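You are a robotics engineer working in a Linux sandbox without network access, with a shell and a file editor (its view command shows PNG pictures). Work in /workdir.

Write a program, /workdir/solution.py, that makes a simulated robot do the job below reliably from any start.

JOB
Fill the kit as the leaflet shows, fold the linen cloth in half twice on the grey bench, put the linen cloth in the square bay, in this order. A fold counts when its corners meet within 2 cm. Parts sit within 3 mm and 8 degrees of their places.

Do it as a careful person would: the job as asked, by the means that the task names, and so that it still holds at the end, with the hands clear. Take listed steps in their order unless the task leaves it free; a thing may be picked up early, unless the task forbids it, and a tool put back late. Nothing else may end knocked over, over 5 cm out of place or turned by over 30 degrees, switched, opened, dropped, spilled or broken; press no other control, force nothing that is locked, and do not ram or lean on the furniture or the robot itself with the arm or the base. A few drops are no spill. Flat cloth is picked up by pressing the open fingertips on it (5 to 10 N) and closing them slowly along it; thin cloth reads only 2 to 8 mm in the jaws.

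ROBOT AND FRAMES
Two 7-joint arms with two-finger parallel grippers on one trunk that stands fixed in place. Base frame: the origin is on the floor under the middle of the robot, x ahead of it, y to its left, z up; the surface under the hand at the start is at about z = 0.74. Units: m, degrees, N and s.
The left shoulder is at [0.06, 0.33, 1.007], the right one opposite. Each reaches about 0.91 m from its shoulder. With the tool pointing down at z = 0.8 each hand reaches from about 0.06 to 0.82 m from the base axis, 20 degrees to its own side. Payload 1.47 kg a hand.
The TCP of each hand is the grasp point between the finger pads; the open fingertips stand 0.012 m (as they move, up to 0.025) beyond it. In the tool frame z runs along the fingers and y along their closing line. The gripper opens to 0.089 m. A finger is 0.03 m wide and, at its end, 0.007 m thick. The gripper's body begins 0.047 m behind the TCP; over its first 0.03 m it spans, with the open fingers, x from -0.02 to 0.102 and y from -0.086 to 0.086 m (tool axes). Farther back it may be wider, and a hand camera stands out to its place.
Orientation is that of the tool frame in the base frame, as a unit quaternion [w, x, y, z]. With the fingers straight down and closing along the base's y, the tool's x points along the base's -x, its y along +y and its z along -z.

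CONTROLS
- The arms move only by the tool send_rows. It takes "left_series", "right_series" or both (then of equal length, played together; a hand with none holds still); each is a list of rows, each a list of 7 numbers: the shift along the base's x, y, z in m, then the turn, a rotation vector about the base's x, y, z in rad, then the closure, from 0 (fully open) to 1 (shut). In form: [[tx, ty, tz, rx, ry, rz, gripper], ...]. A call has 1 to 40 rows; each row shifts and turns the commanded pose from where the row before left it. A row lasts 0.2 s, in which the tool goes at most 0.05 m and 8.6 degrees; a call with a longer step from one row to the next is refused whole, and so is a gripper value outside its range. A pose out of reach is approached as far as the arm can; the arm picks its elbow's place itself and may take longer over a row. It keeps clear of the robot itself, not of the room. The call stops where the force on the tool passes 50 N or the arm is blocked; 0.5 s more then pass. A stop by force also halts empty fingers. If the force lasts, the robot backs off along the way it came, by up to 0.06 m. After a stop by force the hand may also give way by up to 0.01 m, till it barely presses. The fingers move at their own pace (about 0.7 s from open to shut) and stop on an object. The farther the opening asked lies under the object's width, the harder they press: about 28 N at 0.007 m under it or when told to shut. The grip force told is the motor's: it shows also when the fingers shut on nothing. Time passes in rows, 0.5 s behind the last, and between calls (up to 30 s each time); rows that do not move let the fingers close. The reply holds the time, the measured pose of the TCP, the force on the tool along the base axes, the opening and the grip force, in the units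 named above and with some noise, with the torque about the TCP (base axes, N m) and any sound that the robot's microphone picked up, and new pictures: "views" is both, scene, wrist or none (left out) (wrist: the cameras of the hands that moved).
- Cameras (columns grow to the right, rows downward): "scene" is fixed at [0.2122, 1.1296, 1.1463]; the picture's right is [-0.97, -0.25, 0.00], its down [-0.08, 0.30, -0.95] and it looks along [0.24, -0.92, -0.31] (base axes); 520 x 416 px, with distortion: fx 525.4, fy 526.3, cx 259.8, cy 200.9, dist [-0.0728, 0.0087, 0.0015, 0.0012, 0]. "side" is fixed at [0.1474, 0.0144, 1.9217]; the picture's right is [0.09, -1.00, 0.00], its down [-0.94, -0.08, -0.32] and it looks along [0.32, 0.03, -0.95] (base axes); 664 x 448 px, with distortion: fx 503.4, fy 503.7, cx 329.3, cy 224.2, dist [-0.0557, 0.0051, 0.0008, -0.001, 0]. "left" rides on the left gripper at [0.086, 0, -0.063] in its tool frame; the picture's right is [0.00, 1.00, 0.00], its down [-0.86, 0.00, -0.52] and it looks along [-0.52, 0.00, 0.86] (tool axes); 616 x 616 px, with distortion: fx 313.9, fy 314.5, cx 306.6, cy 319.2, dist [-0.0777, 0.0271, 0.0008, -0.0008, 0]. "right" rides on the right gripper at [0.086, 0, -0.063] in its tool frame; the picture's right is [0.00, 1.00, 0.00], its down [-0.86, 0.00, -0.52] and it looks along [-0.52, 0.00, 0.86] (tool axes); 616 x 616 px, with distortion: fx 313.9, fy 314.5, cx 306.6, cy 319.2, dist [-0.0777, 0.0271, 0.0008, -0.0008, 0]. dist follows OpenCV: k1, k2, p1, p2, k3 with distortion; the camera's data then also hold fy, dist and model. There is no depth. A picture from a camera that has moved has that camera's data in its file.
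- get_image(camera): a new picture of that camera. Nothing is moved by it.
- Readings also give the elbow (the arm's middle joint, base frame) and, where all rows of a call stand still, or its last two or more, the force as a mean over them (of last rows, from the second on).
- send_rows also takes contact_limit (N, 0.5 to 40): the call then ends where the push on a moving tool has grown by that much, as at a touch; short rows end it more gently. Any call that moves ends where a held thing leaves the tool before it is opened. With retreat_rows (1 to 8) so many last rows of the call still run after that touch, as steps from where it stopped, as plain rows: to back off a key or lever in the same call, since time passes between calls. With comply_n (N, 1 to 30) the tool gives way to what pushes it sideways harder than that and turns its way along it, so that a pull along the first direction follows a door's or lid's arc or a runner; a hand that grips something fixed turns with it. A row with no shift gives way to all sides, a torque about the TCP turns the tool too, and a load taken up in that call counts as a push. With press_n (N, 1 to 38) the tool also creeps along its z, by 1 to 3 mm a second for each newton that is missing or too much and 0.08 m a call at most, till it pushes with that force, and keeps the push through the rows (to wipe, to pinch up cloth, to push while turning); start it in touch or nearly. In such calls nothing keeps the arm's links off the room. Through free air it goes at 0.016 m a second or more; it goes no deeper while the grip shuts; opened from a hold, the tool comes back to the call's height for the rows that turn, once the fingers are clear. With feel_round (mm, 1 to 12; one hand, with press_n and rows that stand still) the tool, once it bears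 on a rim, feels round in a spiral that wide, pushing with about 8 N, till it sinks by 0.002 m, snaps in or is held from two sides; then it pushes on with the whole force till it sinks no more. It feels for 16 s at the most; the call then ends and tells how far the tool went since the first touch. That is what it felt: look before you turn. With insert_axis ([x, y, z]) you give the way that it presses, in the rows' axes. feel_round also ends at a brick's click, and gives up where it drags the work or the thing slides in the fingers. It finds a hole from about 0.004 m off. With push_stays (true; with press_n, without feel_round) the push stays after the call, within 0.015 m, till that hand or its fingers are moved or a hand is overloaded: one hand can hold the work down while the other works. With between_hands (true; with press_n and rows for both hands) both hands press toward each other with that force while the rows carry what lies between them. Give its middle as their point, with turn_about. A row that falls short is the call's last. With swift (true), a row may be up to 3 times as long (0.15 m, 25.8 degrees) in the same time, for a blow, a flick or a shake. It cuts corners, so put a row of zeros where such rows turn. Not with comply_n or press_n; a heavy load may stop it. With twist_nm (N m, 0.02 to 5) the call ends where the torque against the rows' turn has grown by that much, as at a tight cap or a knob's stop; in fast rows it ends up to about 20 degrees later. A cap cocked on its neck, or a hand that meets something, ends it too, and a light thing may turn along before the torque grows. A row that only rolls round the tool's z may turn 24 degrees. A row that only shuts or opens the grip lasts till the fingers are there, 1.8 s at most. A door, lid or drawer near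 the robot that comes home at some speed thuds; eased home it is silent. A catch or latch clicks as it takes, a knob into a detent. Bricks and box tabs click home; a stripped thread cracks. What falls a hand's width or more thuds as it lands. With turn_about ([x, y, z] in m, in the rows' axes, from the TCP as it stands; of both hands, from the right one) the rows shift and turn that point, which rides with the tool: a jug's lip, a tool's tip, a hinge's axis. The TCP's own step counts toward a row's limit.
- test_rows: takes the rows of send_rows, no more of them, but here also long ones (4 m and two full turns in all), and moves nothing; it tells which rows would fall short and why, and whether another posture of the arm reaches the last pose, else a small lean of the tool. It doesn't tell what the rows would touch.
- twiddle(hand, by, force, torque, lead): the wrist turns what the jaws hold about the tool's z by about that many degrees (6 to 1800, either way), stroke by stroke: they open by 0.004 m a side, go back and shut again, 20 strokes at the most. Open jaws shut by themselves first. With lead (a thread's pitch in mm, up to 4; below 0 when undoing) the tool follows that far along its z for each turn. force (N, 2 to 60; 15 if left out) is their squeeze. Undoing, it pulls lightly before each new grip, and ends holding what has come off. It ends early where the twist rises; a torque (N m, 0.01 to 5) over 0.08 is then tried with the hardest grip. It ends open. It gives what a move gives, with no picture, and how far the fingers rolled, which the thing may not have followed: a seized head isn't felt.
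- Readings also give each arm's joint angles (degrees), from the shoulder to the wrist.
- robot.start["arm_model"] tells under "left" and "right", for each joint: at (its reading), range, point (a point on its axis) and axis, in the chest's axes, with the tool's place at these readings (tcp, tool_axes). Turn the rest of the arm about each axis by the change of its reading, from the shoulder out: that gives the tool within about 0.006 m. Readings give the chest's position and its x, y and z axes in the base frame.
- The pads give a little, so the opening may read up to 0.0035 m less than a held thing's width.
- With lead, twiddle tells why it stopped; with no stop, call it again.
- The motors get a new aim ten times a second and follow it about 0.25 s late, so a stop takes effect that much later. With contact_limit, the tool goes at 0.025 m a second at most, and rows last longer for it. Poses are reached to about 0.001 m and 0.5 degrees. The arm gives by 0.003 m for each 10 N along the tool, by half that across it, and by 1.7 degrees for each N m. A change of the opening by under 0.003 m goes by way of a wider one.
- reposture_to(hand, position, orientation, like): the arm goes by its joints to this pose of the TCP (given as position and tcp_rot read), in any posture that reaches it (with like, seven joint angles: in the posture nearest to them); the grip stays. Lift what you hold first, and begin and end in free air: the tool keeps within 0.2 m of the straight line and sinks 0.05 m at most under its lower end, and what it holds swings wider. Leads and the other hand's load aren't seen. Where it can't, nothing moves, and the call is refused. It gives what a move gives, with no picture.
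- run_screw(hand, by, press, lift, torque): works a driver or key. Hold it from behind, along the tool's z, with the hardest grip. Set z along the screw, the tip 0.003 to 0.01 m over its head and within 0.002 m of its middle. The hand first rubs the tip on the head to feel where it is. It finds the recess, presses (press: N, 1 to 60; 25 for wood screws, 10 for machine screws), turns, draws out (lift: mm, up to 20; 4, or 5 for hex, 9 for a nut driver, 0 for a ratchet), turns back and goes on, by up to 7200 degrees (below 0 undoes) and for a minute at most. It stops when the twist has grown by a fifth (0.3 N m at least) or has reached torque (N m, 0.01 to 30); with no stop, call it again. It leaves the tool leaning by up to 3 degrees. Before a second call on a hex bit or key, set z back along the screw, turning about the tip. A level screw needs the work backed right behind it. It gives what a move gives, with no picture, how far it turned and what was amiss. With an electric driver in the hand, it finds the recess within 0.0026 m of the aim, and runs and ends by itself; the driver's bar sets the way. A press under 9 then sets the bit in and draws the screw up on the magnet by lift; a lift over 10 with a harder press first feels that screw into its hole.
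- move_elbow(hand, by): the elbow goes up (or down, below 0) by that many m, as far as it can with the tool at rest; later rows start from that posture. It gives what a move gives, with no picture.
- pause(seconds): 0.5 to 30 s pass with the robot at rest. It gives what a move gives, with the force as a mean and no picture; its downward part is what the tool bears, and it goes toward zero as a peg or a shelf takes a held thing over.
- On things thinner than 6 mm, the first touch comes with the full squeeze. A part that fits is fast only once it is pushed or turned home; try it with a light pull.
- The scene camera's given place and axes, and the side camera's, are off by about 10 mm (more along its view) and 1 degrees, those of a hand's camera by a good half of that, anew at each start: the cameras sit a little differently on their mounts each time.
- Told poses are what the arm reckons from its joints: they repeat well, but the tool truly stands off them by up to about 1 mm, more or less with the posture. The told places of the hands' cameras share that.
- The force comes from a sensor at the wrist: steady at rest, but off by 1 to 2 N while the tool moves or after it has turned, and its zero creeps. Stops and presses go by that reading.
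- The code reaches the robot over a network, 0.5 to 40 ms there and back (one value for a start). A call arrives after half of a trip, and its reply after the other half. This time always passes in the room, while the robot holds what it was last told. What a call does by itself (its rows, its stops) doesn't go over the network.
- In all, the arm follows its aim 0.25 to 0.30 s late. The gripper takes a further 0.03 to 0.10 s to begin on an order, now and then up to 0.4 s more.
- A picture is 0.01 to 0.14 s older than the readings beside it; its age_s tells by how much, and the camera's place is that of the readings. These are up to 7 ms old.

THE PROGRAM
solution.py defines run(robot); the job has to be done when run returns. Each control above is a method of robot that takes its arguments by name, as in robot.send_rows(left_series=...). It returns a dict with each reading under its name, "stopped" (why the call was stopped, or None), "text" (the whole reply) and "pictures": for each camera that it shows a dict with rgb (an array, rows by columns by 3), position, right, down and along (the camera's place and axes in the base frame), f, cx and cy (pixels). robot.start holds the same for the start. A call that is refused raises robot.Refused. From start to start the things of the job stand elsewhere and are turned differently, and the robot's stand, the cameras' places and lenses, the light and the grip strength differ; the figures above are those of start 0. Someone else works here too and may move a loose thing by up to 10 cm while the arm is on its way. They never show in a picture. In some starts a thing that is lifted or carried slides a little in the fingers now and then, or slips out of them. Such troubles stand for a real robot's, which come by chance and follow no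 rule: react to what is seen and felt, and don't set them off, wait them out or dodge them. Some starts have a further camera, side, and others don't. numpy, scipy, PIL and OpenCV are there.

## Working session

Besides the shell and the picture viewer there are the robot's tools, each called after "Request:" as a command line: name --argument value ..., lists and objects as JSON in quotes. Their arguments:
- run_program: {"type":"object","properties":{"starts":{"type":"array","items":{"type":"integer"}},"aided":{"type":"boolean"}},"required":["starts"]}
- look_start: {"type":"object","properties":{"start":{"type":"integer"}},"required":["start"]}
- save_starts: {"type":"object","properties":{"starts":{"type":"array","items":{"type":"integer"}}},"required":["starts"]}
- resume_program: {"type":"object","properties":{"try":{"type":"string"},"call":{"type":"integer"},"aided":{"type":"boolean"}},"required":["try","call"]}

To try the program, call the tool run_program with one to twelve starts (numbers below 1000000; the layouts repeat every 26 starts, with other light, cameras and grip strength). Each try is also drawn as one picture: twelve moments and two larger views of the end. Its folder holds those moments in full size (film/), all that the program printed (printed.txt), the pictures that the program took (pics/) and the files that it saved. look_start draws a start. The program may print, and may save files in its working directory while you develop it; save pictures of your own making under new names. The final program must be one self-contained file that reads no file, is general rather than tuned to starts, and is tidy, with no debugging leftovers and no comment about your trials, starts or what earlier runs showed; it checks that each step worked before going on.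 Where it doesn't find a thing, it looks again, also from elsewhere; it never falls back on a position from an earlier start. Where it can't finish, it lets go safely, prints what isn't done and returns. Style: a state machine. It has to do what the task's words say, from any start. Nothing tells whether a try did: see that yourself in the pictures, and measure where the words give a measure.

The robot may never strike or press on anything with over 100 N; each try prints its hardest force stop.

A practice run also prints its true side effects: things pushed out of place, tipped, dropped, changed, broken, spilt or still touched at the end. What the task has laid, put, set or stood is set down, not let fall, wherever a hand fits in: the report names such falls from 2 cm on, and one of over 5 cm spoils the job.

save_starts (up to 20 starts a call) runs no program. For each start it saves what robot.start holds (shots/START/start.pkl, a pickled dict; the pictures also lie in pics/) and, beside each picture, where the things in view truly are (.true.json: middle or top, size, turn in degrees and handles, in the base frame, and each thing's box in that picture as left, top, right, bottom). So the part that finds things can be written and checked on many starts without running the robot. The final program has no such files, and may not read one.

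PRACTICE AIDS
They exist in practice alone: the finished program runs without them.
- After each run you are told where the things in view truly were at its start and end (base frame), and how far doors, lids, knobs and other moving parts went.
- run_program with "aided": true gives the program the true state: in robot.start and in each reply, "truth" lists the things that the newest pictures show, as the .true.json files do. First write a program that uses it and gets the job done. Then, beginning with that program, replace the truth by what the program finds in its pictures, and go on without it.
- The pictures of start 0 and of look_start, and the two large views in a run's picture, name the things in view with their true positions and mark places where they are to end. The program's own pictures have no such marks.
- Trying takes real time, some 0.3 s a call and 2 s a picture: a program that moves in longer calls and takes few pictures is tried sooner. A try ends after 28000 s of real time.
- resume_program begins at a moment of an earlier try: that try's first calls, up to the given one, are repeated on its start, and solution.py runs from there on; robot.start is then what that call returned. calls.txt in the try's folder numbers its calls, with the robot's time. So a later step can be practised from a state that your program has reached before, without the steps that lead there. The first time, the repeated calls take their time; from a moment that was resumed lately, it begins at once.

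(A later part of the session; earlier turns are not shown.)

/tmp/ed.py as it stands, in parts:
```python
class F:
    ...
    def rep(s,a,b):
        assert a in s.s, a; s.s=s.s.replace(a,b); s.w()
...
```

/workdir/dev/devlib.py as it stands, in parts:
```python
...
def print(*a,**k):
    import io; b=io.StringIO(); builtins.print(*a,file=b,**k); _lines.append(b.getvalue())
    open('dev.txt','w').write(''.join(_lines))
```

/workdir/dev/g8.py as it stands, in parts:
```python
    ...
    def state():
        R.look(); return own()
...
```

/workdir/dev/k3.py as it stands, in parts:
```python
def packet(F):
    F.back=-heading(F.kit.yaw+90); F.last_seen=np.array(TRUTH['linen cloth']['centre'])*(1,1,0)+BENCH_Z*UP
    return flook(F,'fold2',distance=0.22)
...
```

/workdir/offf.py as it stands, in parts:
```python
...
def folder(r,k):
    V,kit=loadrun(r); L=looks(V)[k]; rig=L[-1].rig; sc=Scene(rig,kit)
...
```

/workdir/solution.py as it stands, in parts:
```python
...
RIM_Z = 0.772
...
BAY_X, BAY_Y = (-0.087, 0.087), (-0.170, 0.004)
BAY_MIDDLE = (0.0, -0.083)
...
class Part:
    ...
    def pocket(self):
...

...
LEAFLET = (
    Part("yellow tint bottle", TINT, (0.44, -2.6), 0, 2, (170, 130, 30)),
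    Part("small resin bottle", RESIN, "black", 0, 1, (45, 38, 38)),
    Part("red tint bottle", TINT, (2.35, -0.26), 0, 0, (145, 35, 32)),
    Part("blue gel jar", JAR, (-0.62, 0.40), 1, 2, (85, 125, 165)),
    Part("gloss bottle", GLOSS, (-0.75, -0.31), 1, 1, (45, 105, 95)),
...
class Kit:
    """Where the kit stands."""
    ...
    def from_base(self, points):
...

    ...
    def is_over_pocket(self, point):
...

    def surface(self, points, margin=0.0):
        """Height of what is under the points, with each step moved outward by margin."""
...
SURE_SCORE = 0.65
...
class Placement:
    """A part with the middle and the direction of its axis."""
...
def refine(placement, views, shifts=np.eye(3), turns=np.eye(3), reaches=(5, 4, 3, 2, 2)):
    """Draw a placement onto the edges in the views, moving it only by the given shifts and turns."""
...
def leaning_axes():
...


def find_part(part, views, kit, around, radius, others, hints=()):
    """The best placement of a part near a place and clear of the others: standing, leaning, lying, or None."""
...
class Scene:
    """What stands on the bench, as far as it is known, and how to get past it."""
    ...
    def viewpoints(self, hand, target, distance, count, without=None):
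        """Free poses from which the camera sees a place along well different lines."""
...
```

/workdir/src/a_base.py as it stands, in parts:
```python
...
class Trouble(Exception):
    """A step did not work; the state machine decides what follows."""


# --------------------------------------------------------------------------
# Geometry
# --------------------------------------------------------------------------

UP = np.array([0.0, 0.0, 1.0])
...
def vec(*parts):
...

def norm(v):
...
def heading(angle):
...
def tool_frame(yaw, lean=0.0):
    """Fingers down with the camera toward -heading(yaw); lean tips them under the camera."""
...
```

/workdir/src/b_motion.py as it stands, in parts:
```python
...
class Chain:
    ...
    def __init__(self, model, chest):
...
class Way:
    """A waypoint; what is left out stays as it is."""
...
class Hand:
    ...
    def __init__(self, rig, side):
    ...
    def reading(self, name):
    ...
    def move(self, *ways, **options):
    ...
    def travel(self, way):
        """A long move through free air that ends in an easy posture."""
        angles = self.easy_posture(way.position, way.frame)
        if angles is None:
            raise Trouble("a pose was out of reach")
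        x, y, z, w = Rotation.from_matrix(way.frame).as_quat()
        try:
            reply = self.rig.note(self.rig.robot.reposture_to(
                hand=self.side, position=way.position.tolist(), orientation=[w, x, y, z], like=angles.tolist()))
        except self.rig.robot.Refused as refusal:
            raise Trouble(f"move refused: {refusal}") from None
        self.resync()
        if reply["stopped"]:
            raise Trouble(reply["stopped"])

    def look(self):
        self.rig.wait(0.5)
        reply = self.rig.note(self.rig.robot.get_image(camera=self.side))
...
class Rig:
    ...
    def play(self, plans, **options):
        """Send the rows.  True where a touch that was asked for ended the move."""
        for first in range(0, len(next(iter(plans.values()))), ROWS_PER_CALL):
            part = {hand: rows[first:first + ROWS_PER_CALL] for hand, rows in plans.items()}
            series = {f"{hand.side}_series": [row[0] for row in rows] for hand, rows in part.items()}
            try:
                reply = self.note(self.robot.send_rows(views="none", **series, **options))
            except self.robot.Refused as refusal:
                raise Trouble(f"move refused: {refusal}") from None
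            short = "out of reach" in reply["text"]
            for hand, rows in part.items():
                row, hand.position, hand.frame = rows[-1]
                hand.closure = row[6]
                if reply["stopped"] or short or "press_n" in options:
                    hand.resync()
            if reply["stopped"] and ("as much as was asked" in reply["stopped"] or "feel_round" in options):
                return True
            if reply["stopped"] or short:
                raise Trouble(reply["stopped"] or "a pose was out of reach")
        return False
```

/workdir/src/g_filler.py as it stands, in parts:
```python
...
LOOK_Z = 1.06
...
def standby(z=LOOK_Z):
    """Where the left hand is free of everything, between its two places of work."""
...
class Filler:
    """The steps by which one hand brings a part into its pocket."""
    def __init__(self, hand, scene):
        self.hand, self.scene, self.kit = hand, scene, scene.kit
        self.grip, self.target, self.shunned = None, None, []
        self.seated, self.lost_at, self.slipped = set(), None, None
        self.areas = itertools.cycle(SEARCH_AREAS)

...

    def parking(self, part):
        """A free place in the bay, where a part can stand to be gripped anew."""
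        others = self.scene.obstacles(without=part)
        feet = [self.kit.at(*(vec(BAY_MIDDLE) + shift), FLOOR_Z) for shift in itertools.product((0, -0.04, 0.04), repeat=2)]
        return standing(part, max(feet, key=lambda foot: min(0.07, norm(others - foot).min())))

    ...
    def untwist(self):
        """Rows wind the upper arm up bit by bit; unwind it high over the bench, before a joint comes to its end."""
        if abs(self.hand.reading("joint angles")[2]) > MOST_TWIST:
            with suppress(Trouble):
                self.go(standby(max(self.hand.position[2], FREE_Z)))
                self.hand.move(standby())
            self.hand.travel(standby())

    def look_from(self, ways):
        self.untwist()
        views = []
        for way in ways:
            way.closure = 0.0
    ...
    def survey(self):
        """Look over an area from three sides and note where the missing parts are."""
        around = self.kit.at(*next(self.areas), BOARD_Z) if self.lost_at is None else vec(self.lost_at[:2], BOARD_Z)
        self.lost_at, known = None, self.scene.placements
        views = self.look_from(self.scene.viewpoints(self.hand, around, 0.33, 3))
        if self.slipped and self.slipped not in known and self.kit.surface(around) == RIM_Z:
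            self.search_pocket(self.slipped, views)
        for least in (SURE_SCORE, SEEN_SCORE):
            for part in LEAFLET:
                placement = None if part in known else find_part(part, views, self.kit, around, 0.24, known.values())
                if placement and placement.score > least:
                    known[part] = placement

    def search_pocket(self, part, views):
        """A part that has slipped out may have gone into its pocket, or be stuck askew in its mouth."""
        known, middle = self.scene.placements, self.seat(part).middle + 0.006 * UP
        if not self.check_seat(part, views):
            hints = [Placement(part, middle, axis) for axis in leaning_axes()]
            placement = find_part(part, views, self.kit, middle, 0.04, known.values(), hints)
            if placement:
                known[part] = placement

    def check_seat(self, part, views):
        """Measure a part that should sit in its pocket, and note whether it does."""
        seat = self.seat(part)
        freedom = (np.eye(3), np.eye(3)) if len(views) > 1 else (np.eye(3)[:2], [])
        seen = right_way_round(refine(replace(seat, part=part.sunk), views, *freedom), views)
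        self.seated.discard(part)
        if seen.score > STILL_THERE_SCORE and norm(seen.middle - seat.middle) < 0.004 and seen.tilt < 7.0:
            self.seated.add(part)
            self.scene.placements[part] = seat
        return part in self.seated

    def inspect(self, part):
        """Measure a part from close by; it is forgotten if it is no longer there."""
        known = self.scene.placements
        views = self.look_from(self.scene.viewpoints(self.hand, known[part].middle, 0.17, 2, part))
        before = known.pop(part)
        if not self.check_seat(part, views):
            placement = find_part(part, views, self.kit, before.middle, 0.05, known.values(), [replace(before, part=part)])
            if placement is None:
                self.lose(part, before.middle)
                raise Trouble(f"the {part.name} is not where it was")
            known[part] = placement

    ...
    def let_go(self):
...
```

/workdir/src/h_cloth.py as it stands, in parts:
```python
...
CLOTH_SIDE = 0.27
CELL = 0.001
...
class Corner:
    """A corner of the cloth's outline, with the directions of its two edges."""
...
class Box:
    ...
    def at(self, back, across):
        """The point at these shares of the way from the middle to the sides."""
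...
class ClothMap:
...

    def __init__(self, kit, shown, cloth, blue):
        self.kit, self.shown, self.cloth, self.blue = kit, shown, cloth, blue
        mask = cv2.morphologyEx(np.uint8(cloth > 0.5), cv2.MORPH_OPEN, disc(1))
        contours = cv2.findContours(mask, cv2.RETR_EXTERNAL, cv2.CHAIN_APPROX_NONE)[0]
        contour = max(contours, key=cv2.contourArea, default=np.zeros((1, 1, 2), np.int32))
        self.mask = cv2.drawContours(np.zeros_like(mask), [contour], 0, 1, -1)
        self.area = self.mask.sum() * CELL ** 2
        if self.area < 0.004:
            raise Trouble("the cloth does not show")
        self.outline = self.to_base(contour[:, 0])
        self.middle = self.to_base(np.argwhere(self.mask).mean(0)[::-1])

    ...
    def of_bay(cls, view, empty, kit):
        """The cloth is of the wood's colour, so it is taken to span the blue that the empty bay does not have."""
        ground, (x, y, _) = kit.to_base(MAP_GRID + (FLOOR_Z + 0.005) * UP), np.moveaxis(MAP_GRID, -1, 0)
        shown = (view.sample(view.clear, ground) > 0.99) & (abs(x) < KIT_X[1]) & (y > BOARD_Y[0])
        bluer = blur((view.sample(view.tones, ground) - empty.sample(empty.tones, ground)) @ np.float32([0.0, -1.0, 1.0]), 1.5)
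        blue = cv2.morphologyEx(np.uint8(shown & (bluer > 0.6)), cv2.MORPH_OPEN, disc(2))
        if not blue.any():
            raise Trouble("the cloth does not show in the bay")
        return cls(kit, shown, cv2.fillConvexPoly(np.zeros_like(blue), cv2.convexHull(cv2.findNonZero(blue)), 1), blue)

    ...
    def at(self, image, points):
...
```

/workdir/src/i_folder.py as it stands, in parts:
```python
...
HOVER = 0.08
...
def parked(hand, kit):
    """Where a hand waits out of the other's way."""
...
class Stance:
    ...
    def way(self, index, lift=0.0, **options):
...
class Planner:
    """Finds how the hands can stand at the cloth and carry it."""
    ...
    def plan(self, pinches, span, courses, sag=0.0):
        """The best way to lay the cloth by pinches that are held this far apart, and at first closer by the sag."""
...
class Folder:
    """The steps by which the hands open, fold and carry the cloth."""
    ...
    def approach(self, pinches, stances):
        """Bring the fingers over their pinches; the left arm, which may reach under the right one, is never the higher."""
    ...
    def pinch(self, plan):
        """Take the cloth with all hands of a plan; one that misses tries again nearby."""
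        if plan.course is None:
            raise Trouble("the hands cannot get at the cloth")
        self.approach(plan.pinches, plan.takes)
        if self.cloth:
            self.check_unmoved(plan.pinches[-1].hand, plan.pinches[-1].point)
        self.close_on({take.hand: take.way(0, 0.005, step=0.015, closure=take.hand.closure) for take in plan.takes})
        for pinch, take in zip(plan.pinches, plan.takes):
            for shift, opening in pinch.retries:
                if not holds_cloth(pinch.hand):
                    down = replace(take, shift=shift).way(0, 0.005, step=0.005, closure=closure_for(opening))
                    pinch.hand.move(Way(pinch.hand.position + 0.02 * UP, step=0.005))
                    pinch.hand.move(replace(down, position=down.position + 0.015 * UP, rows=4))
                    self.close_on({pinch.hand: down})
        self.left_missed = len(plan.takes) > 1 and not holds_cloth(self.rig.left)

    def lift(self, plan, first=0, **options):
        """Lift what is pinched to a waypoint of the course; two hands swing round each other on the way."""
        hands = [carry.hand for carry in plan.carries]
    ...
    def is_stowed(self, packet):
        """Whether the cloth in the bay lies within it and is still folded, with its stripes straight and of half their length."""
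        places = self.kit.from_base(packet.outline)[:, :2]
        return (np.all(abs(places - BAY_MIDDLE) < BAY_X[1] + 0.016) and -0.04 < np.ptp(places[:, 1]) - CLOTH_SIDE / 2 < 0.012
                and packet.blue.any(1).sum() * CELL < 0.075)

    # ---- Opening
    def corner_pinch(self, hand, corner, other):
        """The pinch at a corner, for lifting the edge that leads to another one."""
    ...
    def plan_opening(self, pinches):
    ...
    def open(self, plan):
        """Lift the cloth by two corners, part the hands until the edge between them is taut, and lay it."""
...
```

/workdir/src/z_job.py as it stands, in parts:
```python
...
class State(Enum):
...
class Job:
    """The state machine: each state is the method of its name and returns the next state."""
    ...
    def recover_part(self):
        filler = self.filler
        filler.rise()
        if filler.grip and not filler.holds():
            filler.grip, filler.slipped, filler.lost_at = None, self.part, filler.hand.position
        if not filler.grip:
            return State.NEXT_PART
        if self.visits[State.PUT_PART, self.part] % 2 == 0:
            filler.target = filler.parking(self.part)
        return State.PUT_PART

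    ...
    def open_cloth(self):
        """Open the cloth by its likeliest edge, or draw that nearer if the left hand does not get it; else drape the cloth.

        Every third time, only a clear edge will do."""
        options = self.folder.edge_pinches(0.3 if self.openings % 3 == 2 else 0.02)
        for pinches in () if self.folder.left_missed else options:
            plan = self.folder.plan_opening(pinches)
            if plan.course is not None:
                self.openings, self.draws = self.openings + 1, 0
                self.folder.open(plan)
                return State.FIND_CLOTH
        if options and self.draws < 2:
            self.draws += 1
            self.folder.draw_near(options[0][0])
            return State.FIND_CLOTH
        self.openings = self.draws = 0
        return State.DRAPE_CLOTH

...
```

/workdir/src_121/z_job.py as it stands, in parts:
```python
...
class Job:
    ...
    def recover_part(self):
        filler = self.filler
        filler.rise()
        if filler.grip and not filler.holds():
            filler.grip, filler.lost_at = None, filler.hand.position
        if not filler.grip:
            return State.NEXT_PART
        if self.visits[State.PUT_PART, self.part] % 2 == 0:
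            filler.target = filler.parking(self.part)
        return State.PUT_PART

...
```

View /workdir/runs/122_start91/film.png

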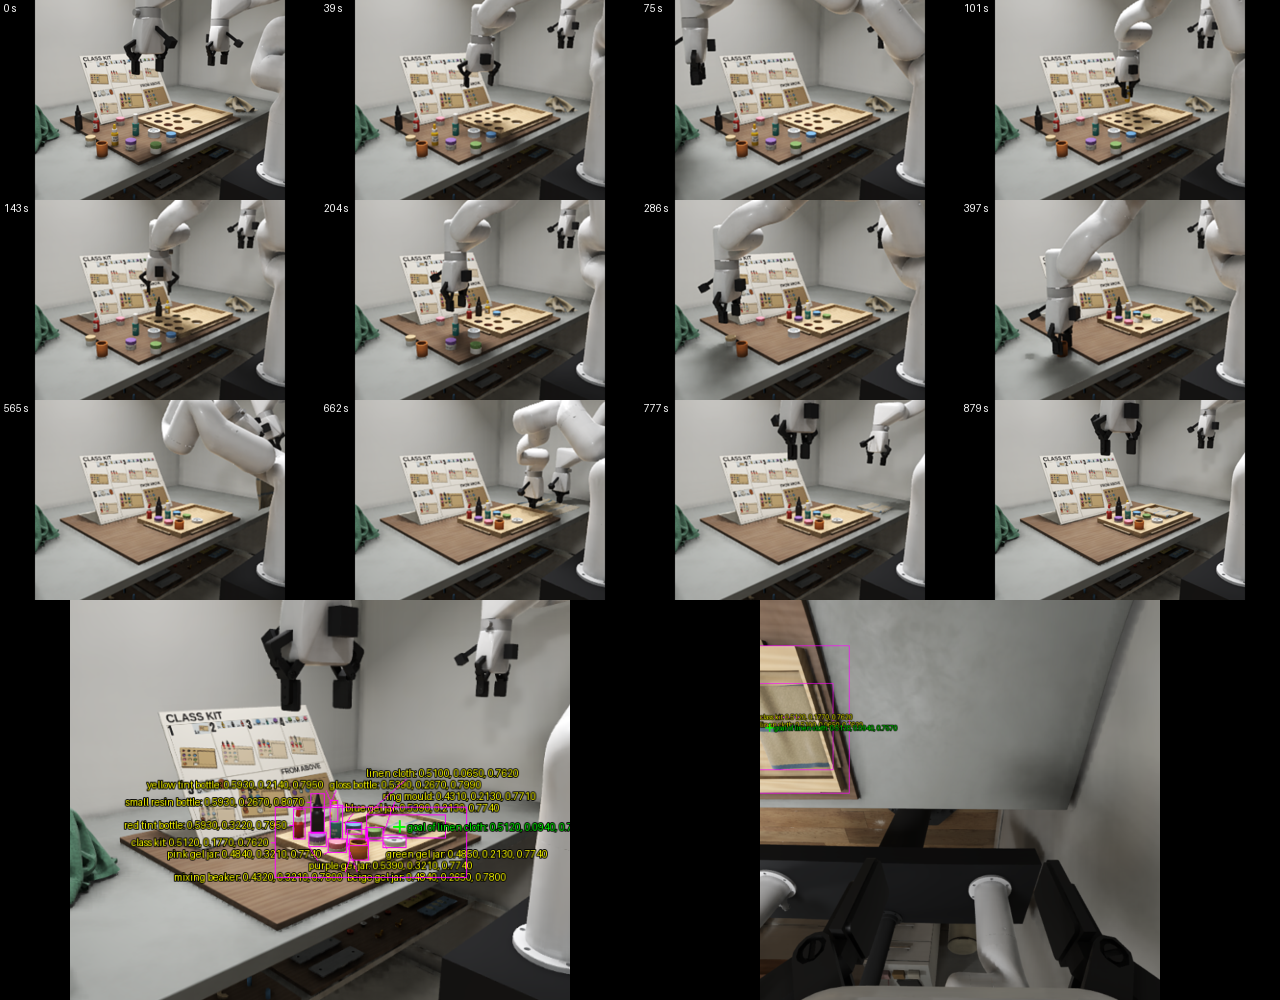

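```bash
cd /workdir; PYTHONPATH=/tmp python3 - <<'E'
from ed import F
f=F('a_base.py')
f.rep('''    """A step did not work; the state machine decides what follows."""
''','''    """A step did not work; the state machine decides what follows."""


class FellShort(Trouble):
    """An arm did not get to all the poses of a move."""
''')
f=F('b_motion.py')
f.rep('''            if reply["stopped"] or short:
                raise Trouble(reply["stopped"] or "a pose was out of reach")
''','''            if reply["stopped"]:
                raise Trouble(reply["stopped"])
            if short:
                raise FellShort("a pose was out of reach")
''')
f=F('g_filler.py')
f.rep("set(), None, None\n","set(), None, set()\n")
f.rep('''        if self.slipped and self.slipped not in known and self.kit.surface(around) == RIM_Z:
            self.search_pocket(self.slipped, views)
''','''        for part in self.slipped - set(known) if self.kit.surface(around) == RIM_Z else ():
            self.search_pocket(part, views)
''')
f.rep('''    def parking(self, part):''','''    def askew(self, part):
        """The ways in which a part may be stuck in the mouth of its pocket."""
        return [Placement(part, self.seat(part).middle + 0.006 * UP, axis) for axis in leaning_axes()]

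    def parking(self, part):''')
f.rep('''        known, middle = self.scene.placements, self.seat(part).middle + 0.006 * UP
        if not self.check_seat(part, views):
            hints = [Placement(part, middle, axis) for axis in leaning_axes()]
            placement = find_part(part, views, self.kit, middle, 0.04, known.values(), hints)
''','''        known = self.scene.placements
        if not self.check_seat(part, views):
            placement = find_part(part, views, self.kit, self.seat(part).middle, 0.04, known.values(), self.askew(part))
''')
f.rep('''        self.seated.discard(part)
''','''        if part in self.slipped and len(views) > 1:
            seen = max(seen, *(refine(guess, views) for guess in self.askew(part.sunk)), key=lambda fit: fit.score)
        self.seated.discard(part)
''')
f.rep('''            placement = find_part(part, views, self.kit, before.middle, 0.05, known.values(), [replace(before, part=part)])
''','''            hints = [replace(before, part=part), *(self.askew(part) if self.kit.is_over_pocket(before.middle) else ())]
            placement = find_part(part, views, self.kit, before.middle, 0.05, known.values(), hints)
''')
f=F('z_job.py')
f.rep('''            filler.grip, filler.slipped, filler.lost_at = None, self.part, filler.hand.position
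''','''            filler.grip, filler.lost_at = None, filler.hand.position
            filler.slipped.add(self.part)
''')
f.rep('''                self.openings, self.draws = self.openings + 1, 0
                self.folder.open(plan)
''','''                self.openings += 1
                self.folder.open(plan)
                self.draws = 0
''')
f=F('i_folder.py')
f.rep('''                hand.travel(standby())
                hand.move(high)
''','''                hand.travel(standby())
                with suppress(FellShort):
                    hand.move(high)
                if norm(hand.position - high.position) > 0.05:
                    raise Trouble("the left hand cannot get over the cloth")
''')
f.rep('''        self.approach(plan.pinches, plan.takes)
''','''        self.left_missed = len(plan.takes) > 1
        self.approach(plan.pinches, plan.takes)
        self.left_missed = False
''')
f.rep('''        return (np.all(abs(places - BAY_MIDDLE) < BAY_X[1] + 0.016) and -0.04 < np.ptp(places[:, 1]) - CLOTH_SIDE / 2 < 0.012
                and packet.blue.any(1).sum() * CELL < 0.075)
''','''        straight = (-0.04 < np.ptp(places[:, along]) - CLOTH_SIDE / 2 < 0.012 and packet.blue.any(along).sum() * CELL < 0.075
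                    for along in (0, 1))
        return np.all(abs(places - BAY_MIDDLE) < BAY_X[1] + 0.016) and any(straight)
''')
f=F('h_cloth.py')
f.rep("def __init__(self, kit, shown, cloth, blue):","def __init__(self, kit, shown, cloth, blue, least_area=0.004):")
f.rep("self.area < 0.004:","self.area < least_area:")
f.rep("cv2.convexHull(cv2.findNonZero(blue)), 1), blue)","cv2.convexHull(cv2.findNonZero(blue)), 1), blue, 0.0004)")
E
cat src/*.py > cand.py; cp cand.py solution.py; cat >> solution.py <<'E'


def run(robot):
    job = Job(robot); rig = job.rig
    def true(name):
        t = rig.state["truth"]
        return [x for x in (t if isinstance(t, list) else t.values()) if name in str(x)]
    note = rig.note
    def noted(reply):
        if "out of reach" in reply.get("text", ""): print("TEXT", reply["text"][:500])
        return note(reply)
    rig.note = noted
    import re
    shown = str(true("square bay"))
    if "0.56" in shown and "-0.00" in shown:
        kit = Kit(np.array([0.562, 0.077]), 0.0)
        F = Folder.__new__(Folder); F.rig = rig; F.kit = kit; F.planner = Planner(Scene(rig, kit))
        C = lambda x, y, a, b: Corner(vec(x, y, 0.74), np.array([heading(a), heading(b)]), np.zeros(2), 1.0)
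        rig.left.travel(parked(rig.left, None))
        for a, b in ((C(0.49,-0.373,0,105),C(0.757,-0.373,180,90)),(C(0.431,-0.239,-66,20),C(0.49,-0.373,105,0)),(C(0.677,-0.157,-70,200),C(0.757,-0.373,180,90))):
            pl = F.plan_opening([F.corner_pinch(rig.left, a, b), F.corner_pinch(rig.right, b, a)])
            try:
                F.approach(pl.pinches, pl.takes); print("approach ok")
            except Trouble as t:
                print("approach", t)
            print([(t.hand.position - t.way(0, HOVER).position).round(3) for t in pl.takes], rig.left.reading("joint angles"), rig.right.reading("joint angles"), rig.left.reading("elbow"), rig.right.reading("elbow"))
            F.let_go()
        return
    rig.left.travel(parked(rig.left, None))
    rig.right.travel(Way(vec(0.42, -0.35, LOOK_Z), tool_frame(-180.0)))
    job.state = State.SIGHT_LEFT
    part = LEAFLET[7]
    def next_part():
        job.part = part
        if part in job.filler.seated or job.visits[State.NEXT_PART, part] > 7: return State.END
        p = job.filler.scene.placements.get(part)
        print("next", p and (job.filler.kit.from_base(p.middle).round(4), round(p.tilt), round(p.score, 2)))
        if p is None: return State.SEARCH_PARTS
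        plain = p.tilt < 1.0 and p.score > SURE_SCORE and not job.visits[State.PICK_PART, part]
        return State.PICK_PART if plain else State.INSPECT_PART
    job.next_part = next_part
    hover, done = Filler.hover, []
    rng = np.random.default_rng(int(1e4 * abs(rig.state["chest position"][0]) + 1e4 * abs(robot.start["left_position"][0])))
    def dropping(self):
        position, frame = hover(self)
        if not done:
            done.append(1)
            self.hand.move(Way(position + 0.03 * UP + 0.005 * heading(rng.uniform(0, 360)), frame), Way(rows=2))
            self.hand.move(Way(closure=0.4), Way(rows=2), Way(position + 0.07 * UP), Way(closure=1.0), Way(rows=2))
            raise Trouble("dropped")
        return position, frame
    Filler.hover = dropping
    check = Filler.check_seat
    def checking(self, part, views):
        ok = check(self, part, views)
        if len(views) > 1:
            seat = self.seat(part)
            a = refine(replace(seat, part=part.sunk), views)
            b = max((refine(g, views) for g in self.askew(part.sunk)), key=lambda f: f.score)
            print("seat", ok, len(views), [((f.middle - seat.middle).round(4), round(f.tilt), round(f.score, 2)) for f in (a, b)], [x.get("middle") if isinstance(x, dict) else x for x in true("beige")])
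        return ok
    Filler.check_seat = checking
    job.run()
    if part in job.filler.seated:
        job.filler.check_seat(part, job.filler.look_from(job.filler.scene.viewpoints(rig.left, job.filler.kit.at(0.0, 0.09, RIM_Z), 0.24, 3)))
    raise SystemError("test only")
E
python3 -c "
import solution,glob,json
print(open(glob.glob('shots/20/pics/*scene.true.json')[0]).read()[:100]); print([ (f,[x for x in open(f).read().split('{') if 'square bay' in x]) for f in glob.glob('shots/20/pics/*.true.json')])"
```

```text
{"time_s": 0.0, "things": [{"name": "green gel jar", "centre": [0.672, 0.328, 0.766], "size": [0.034
[('shots/20/pics/000_side.true.json', ['"name": "square bay", "top": [0.562, -0.006, 0.757], "size": [0.174, 0.174], "yaw": -90.0}, ']), ('shots/20/pics/000_scene.true.json', ['"name": "square bay", "top": [0.562, -0.006, 0.757], "size": [0.174, 0.174], "yaw": -90.0}, ']), ('shots/20/pics/000_right.true.json', ['"name": "square bay", "top": [0.562, -0.006, 0.757], "size": [0.174, 0.174], "yaw": -90.0}, ']), ('shots/20/pics/000_left.true.json', ['"name": "square bay", "top": [0.562, -0.006, 0.757], "size": [0.174, 0.174], "yaw": -90.0}, '])]
```

```bash
cd /workdir; sed -i 's/x.get("middle") if/x.get("centre") if/' solution.py
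```

```text
(no output)
```

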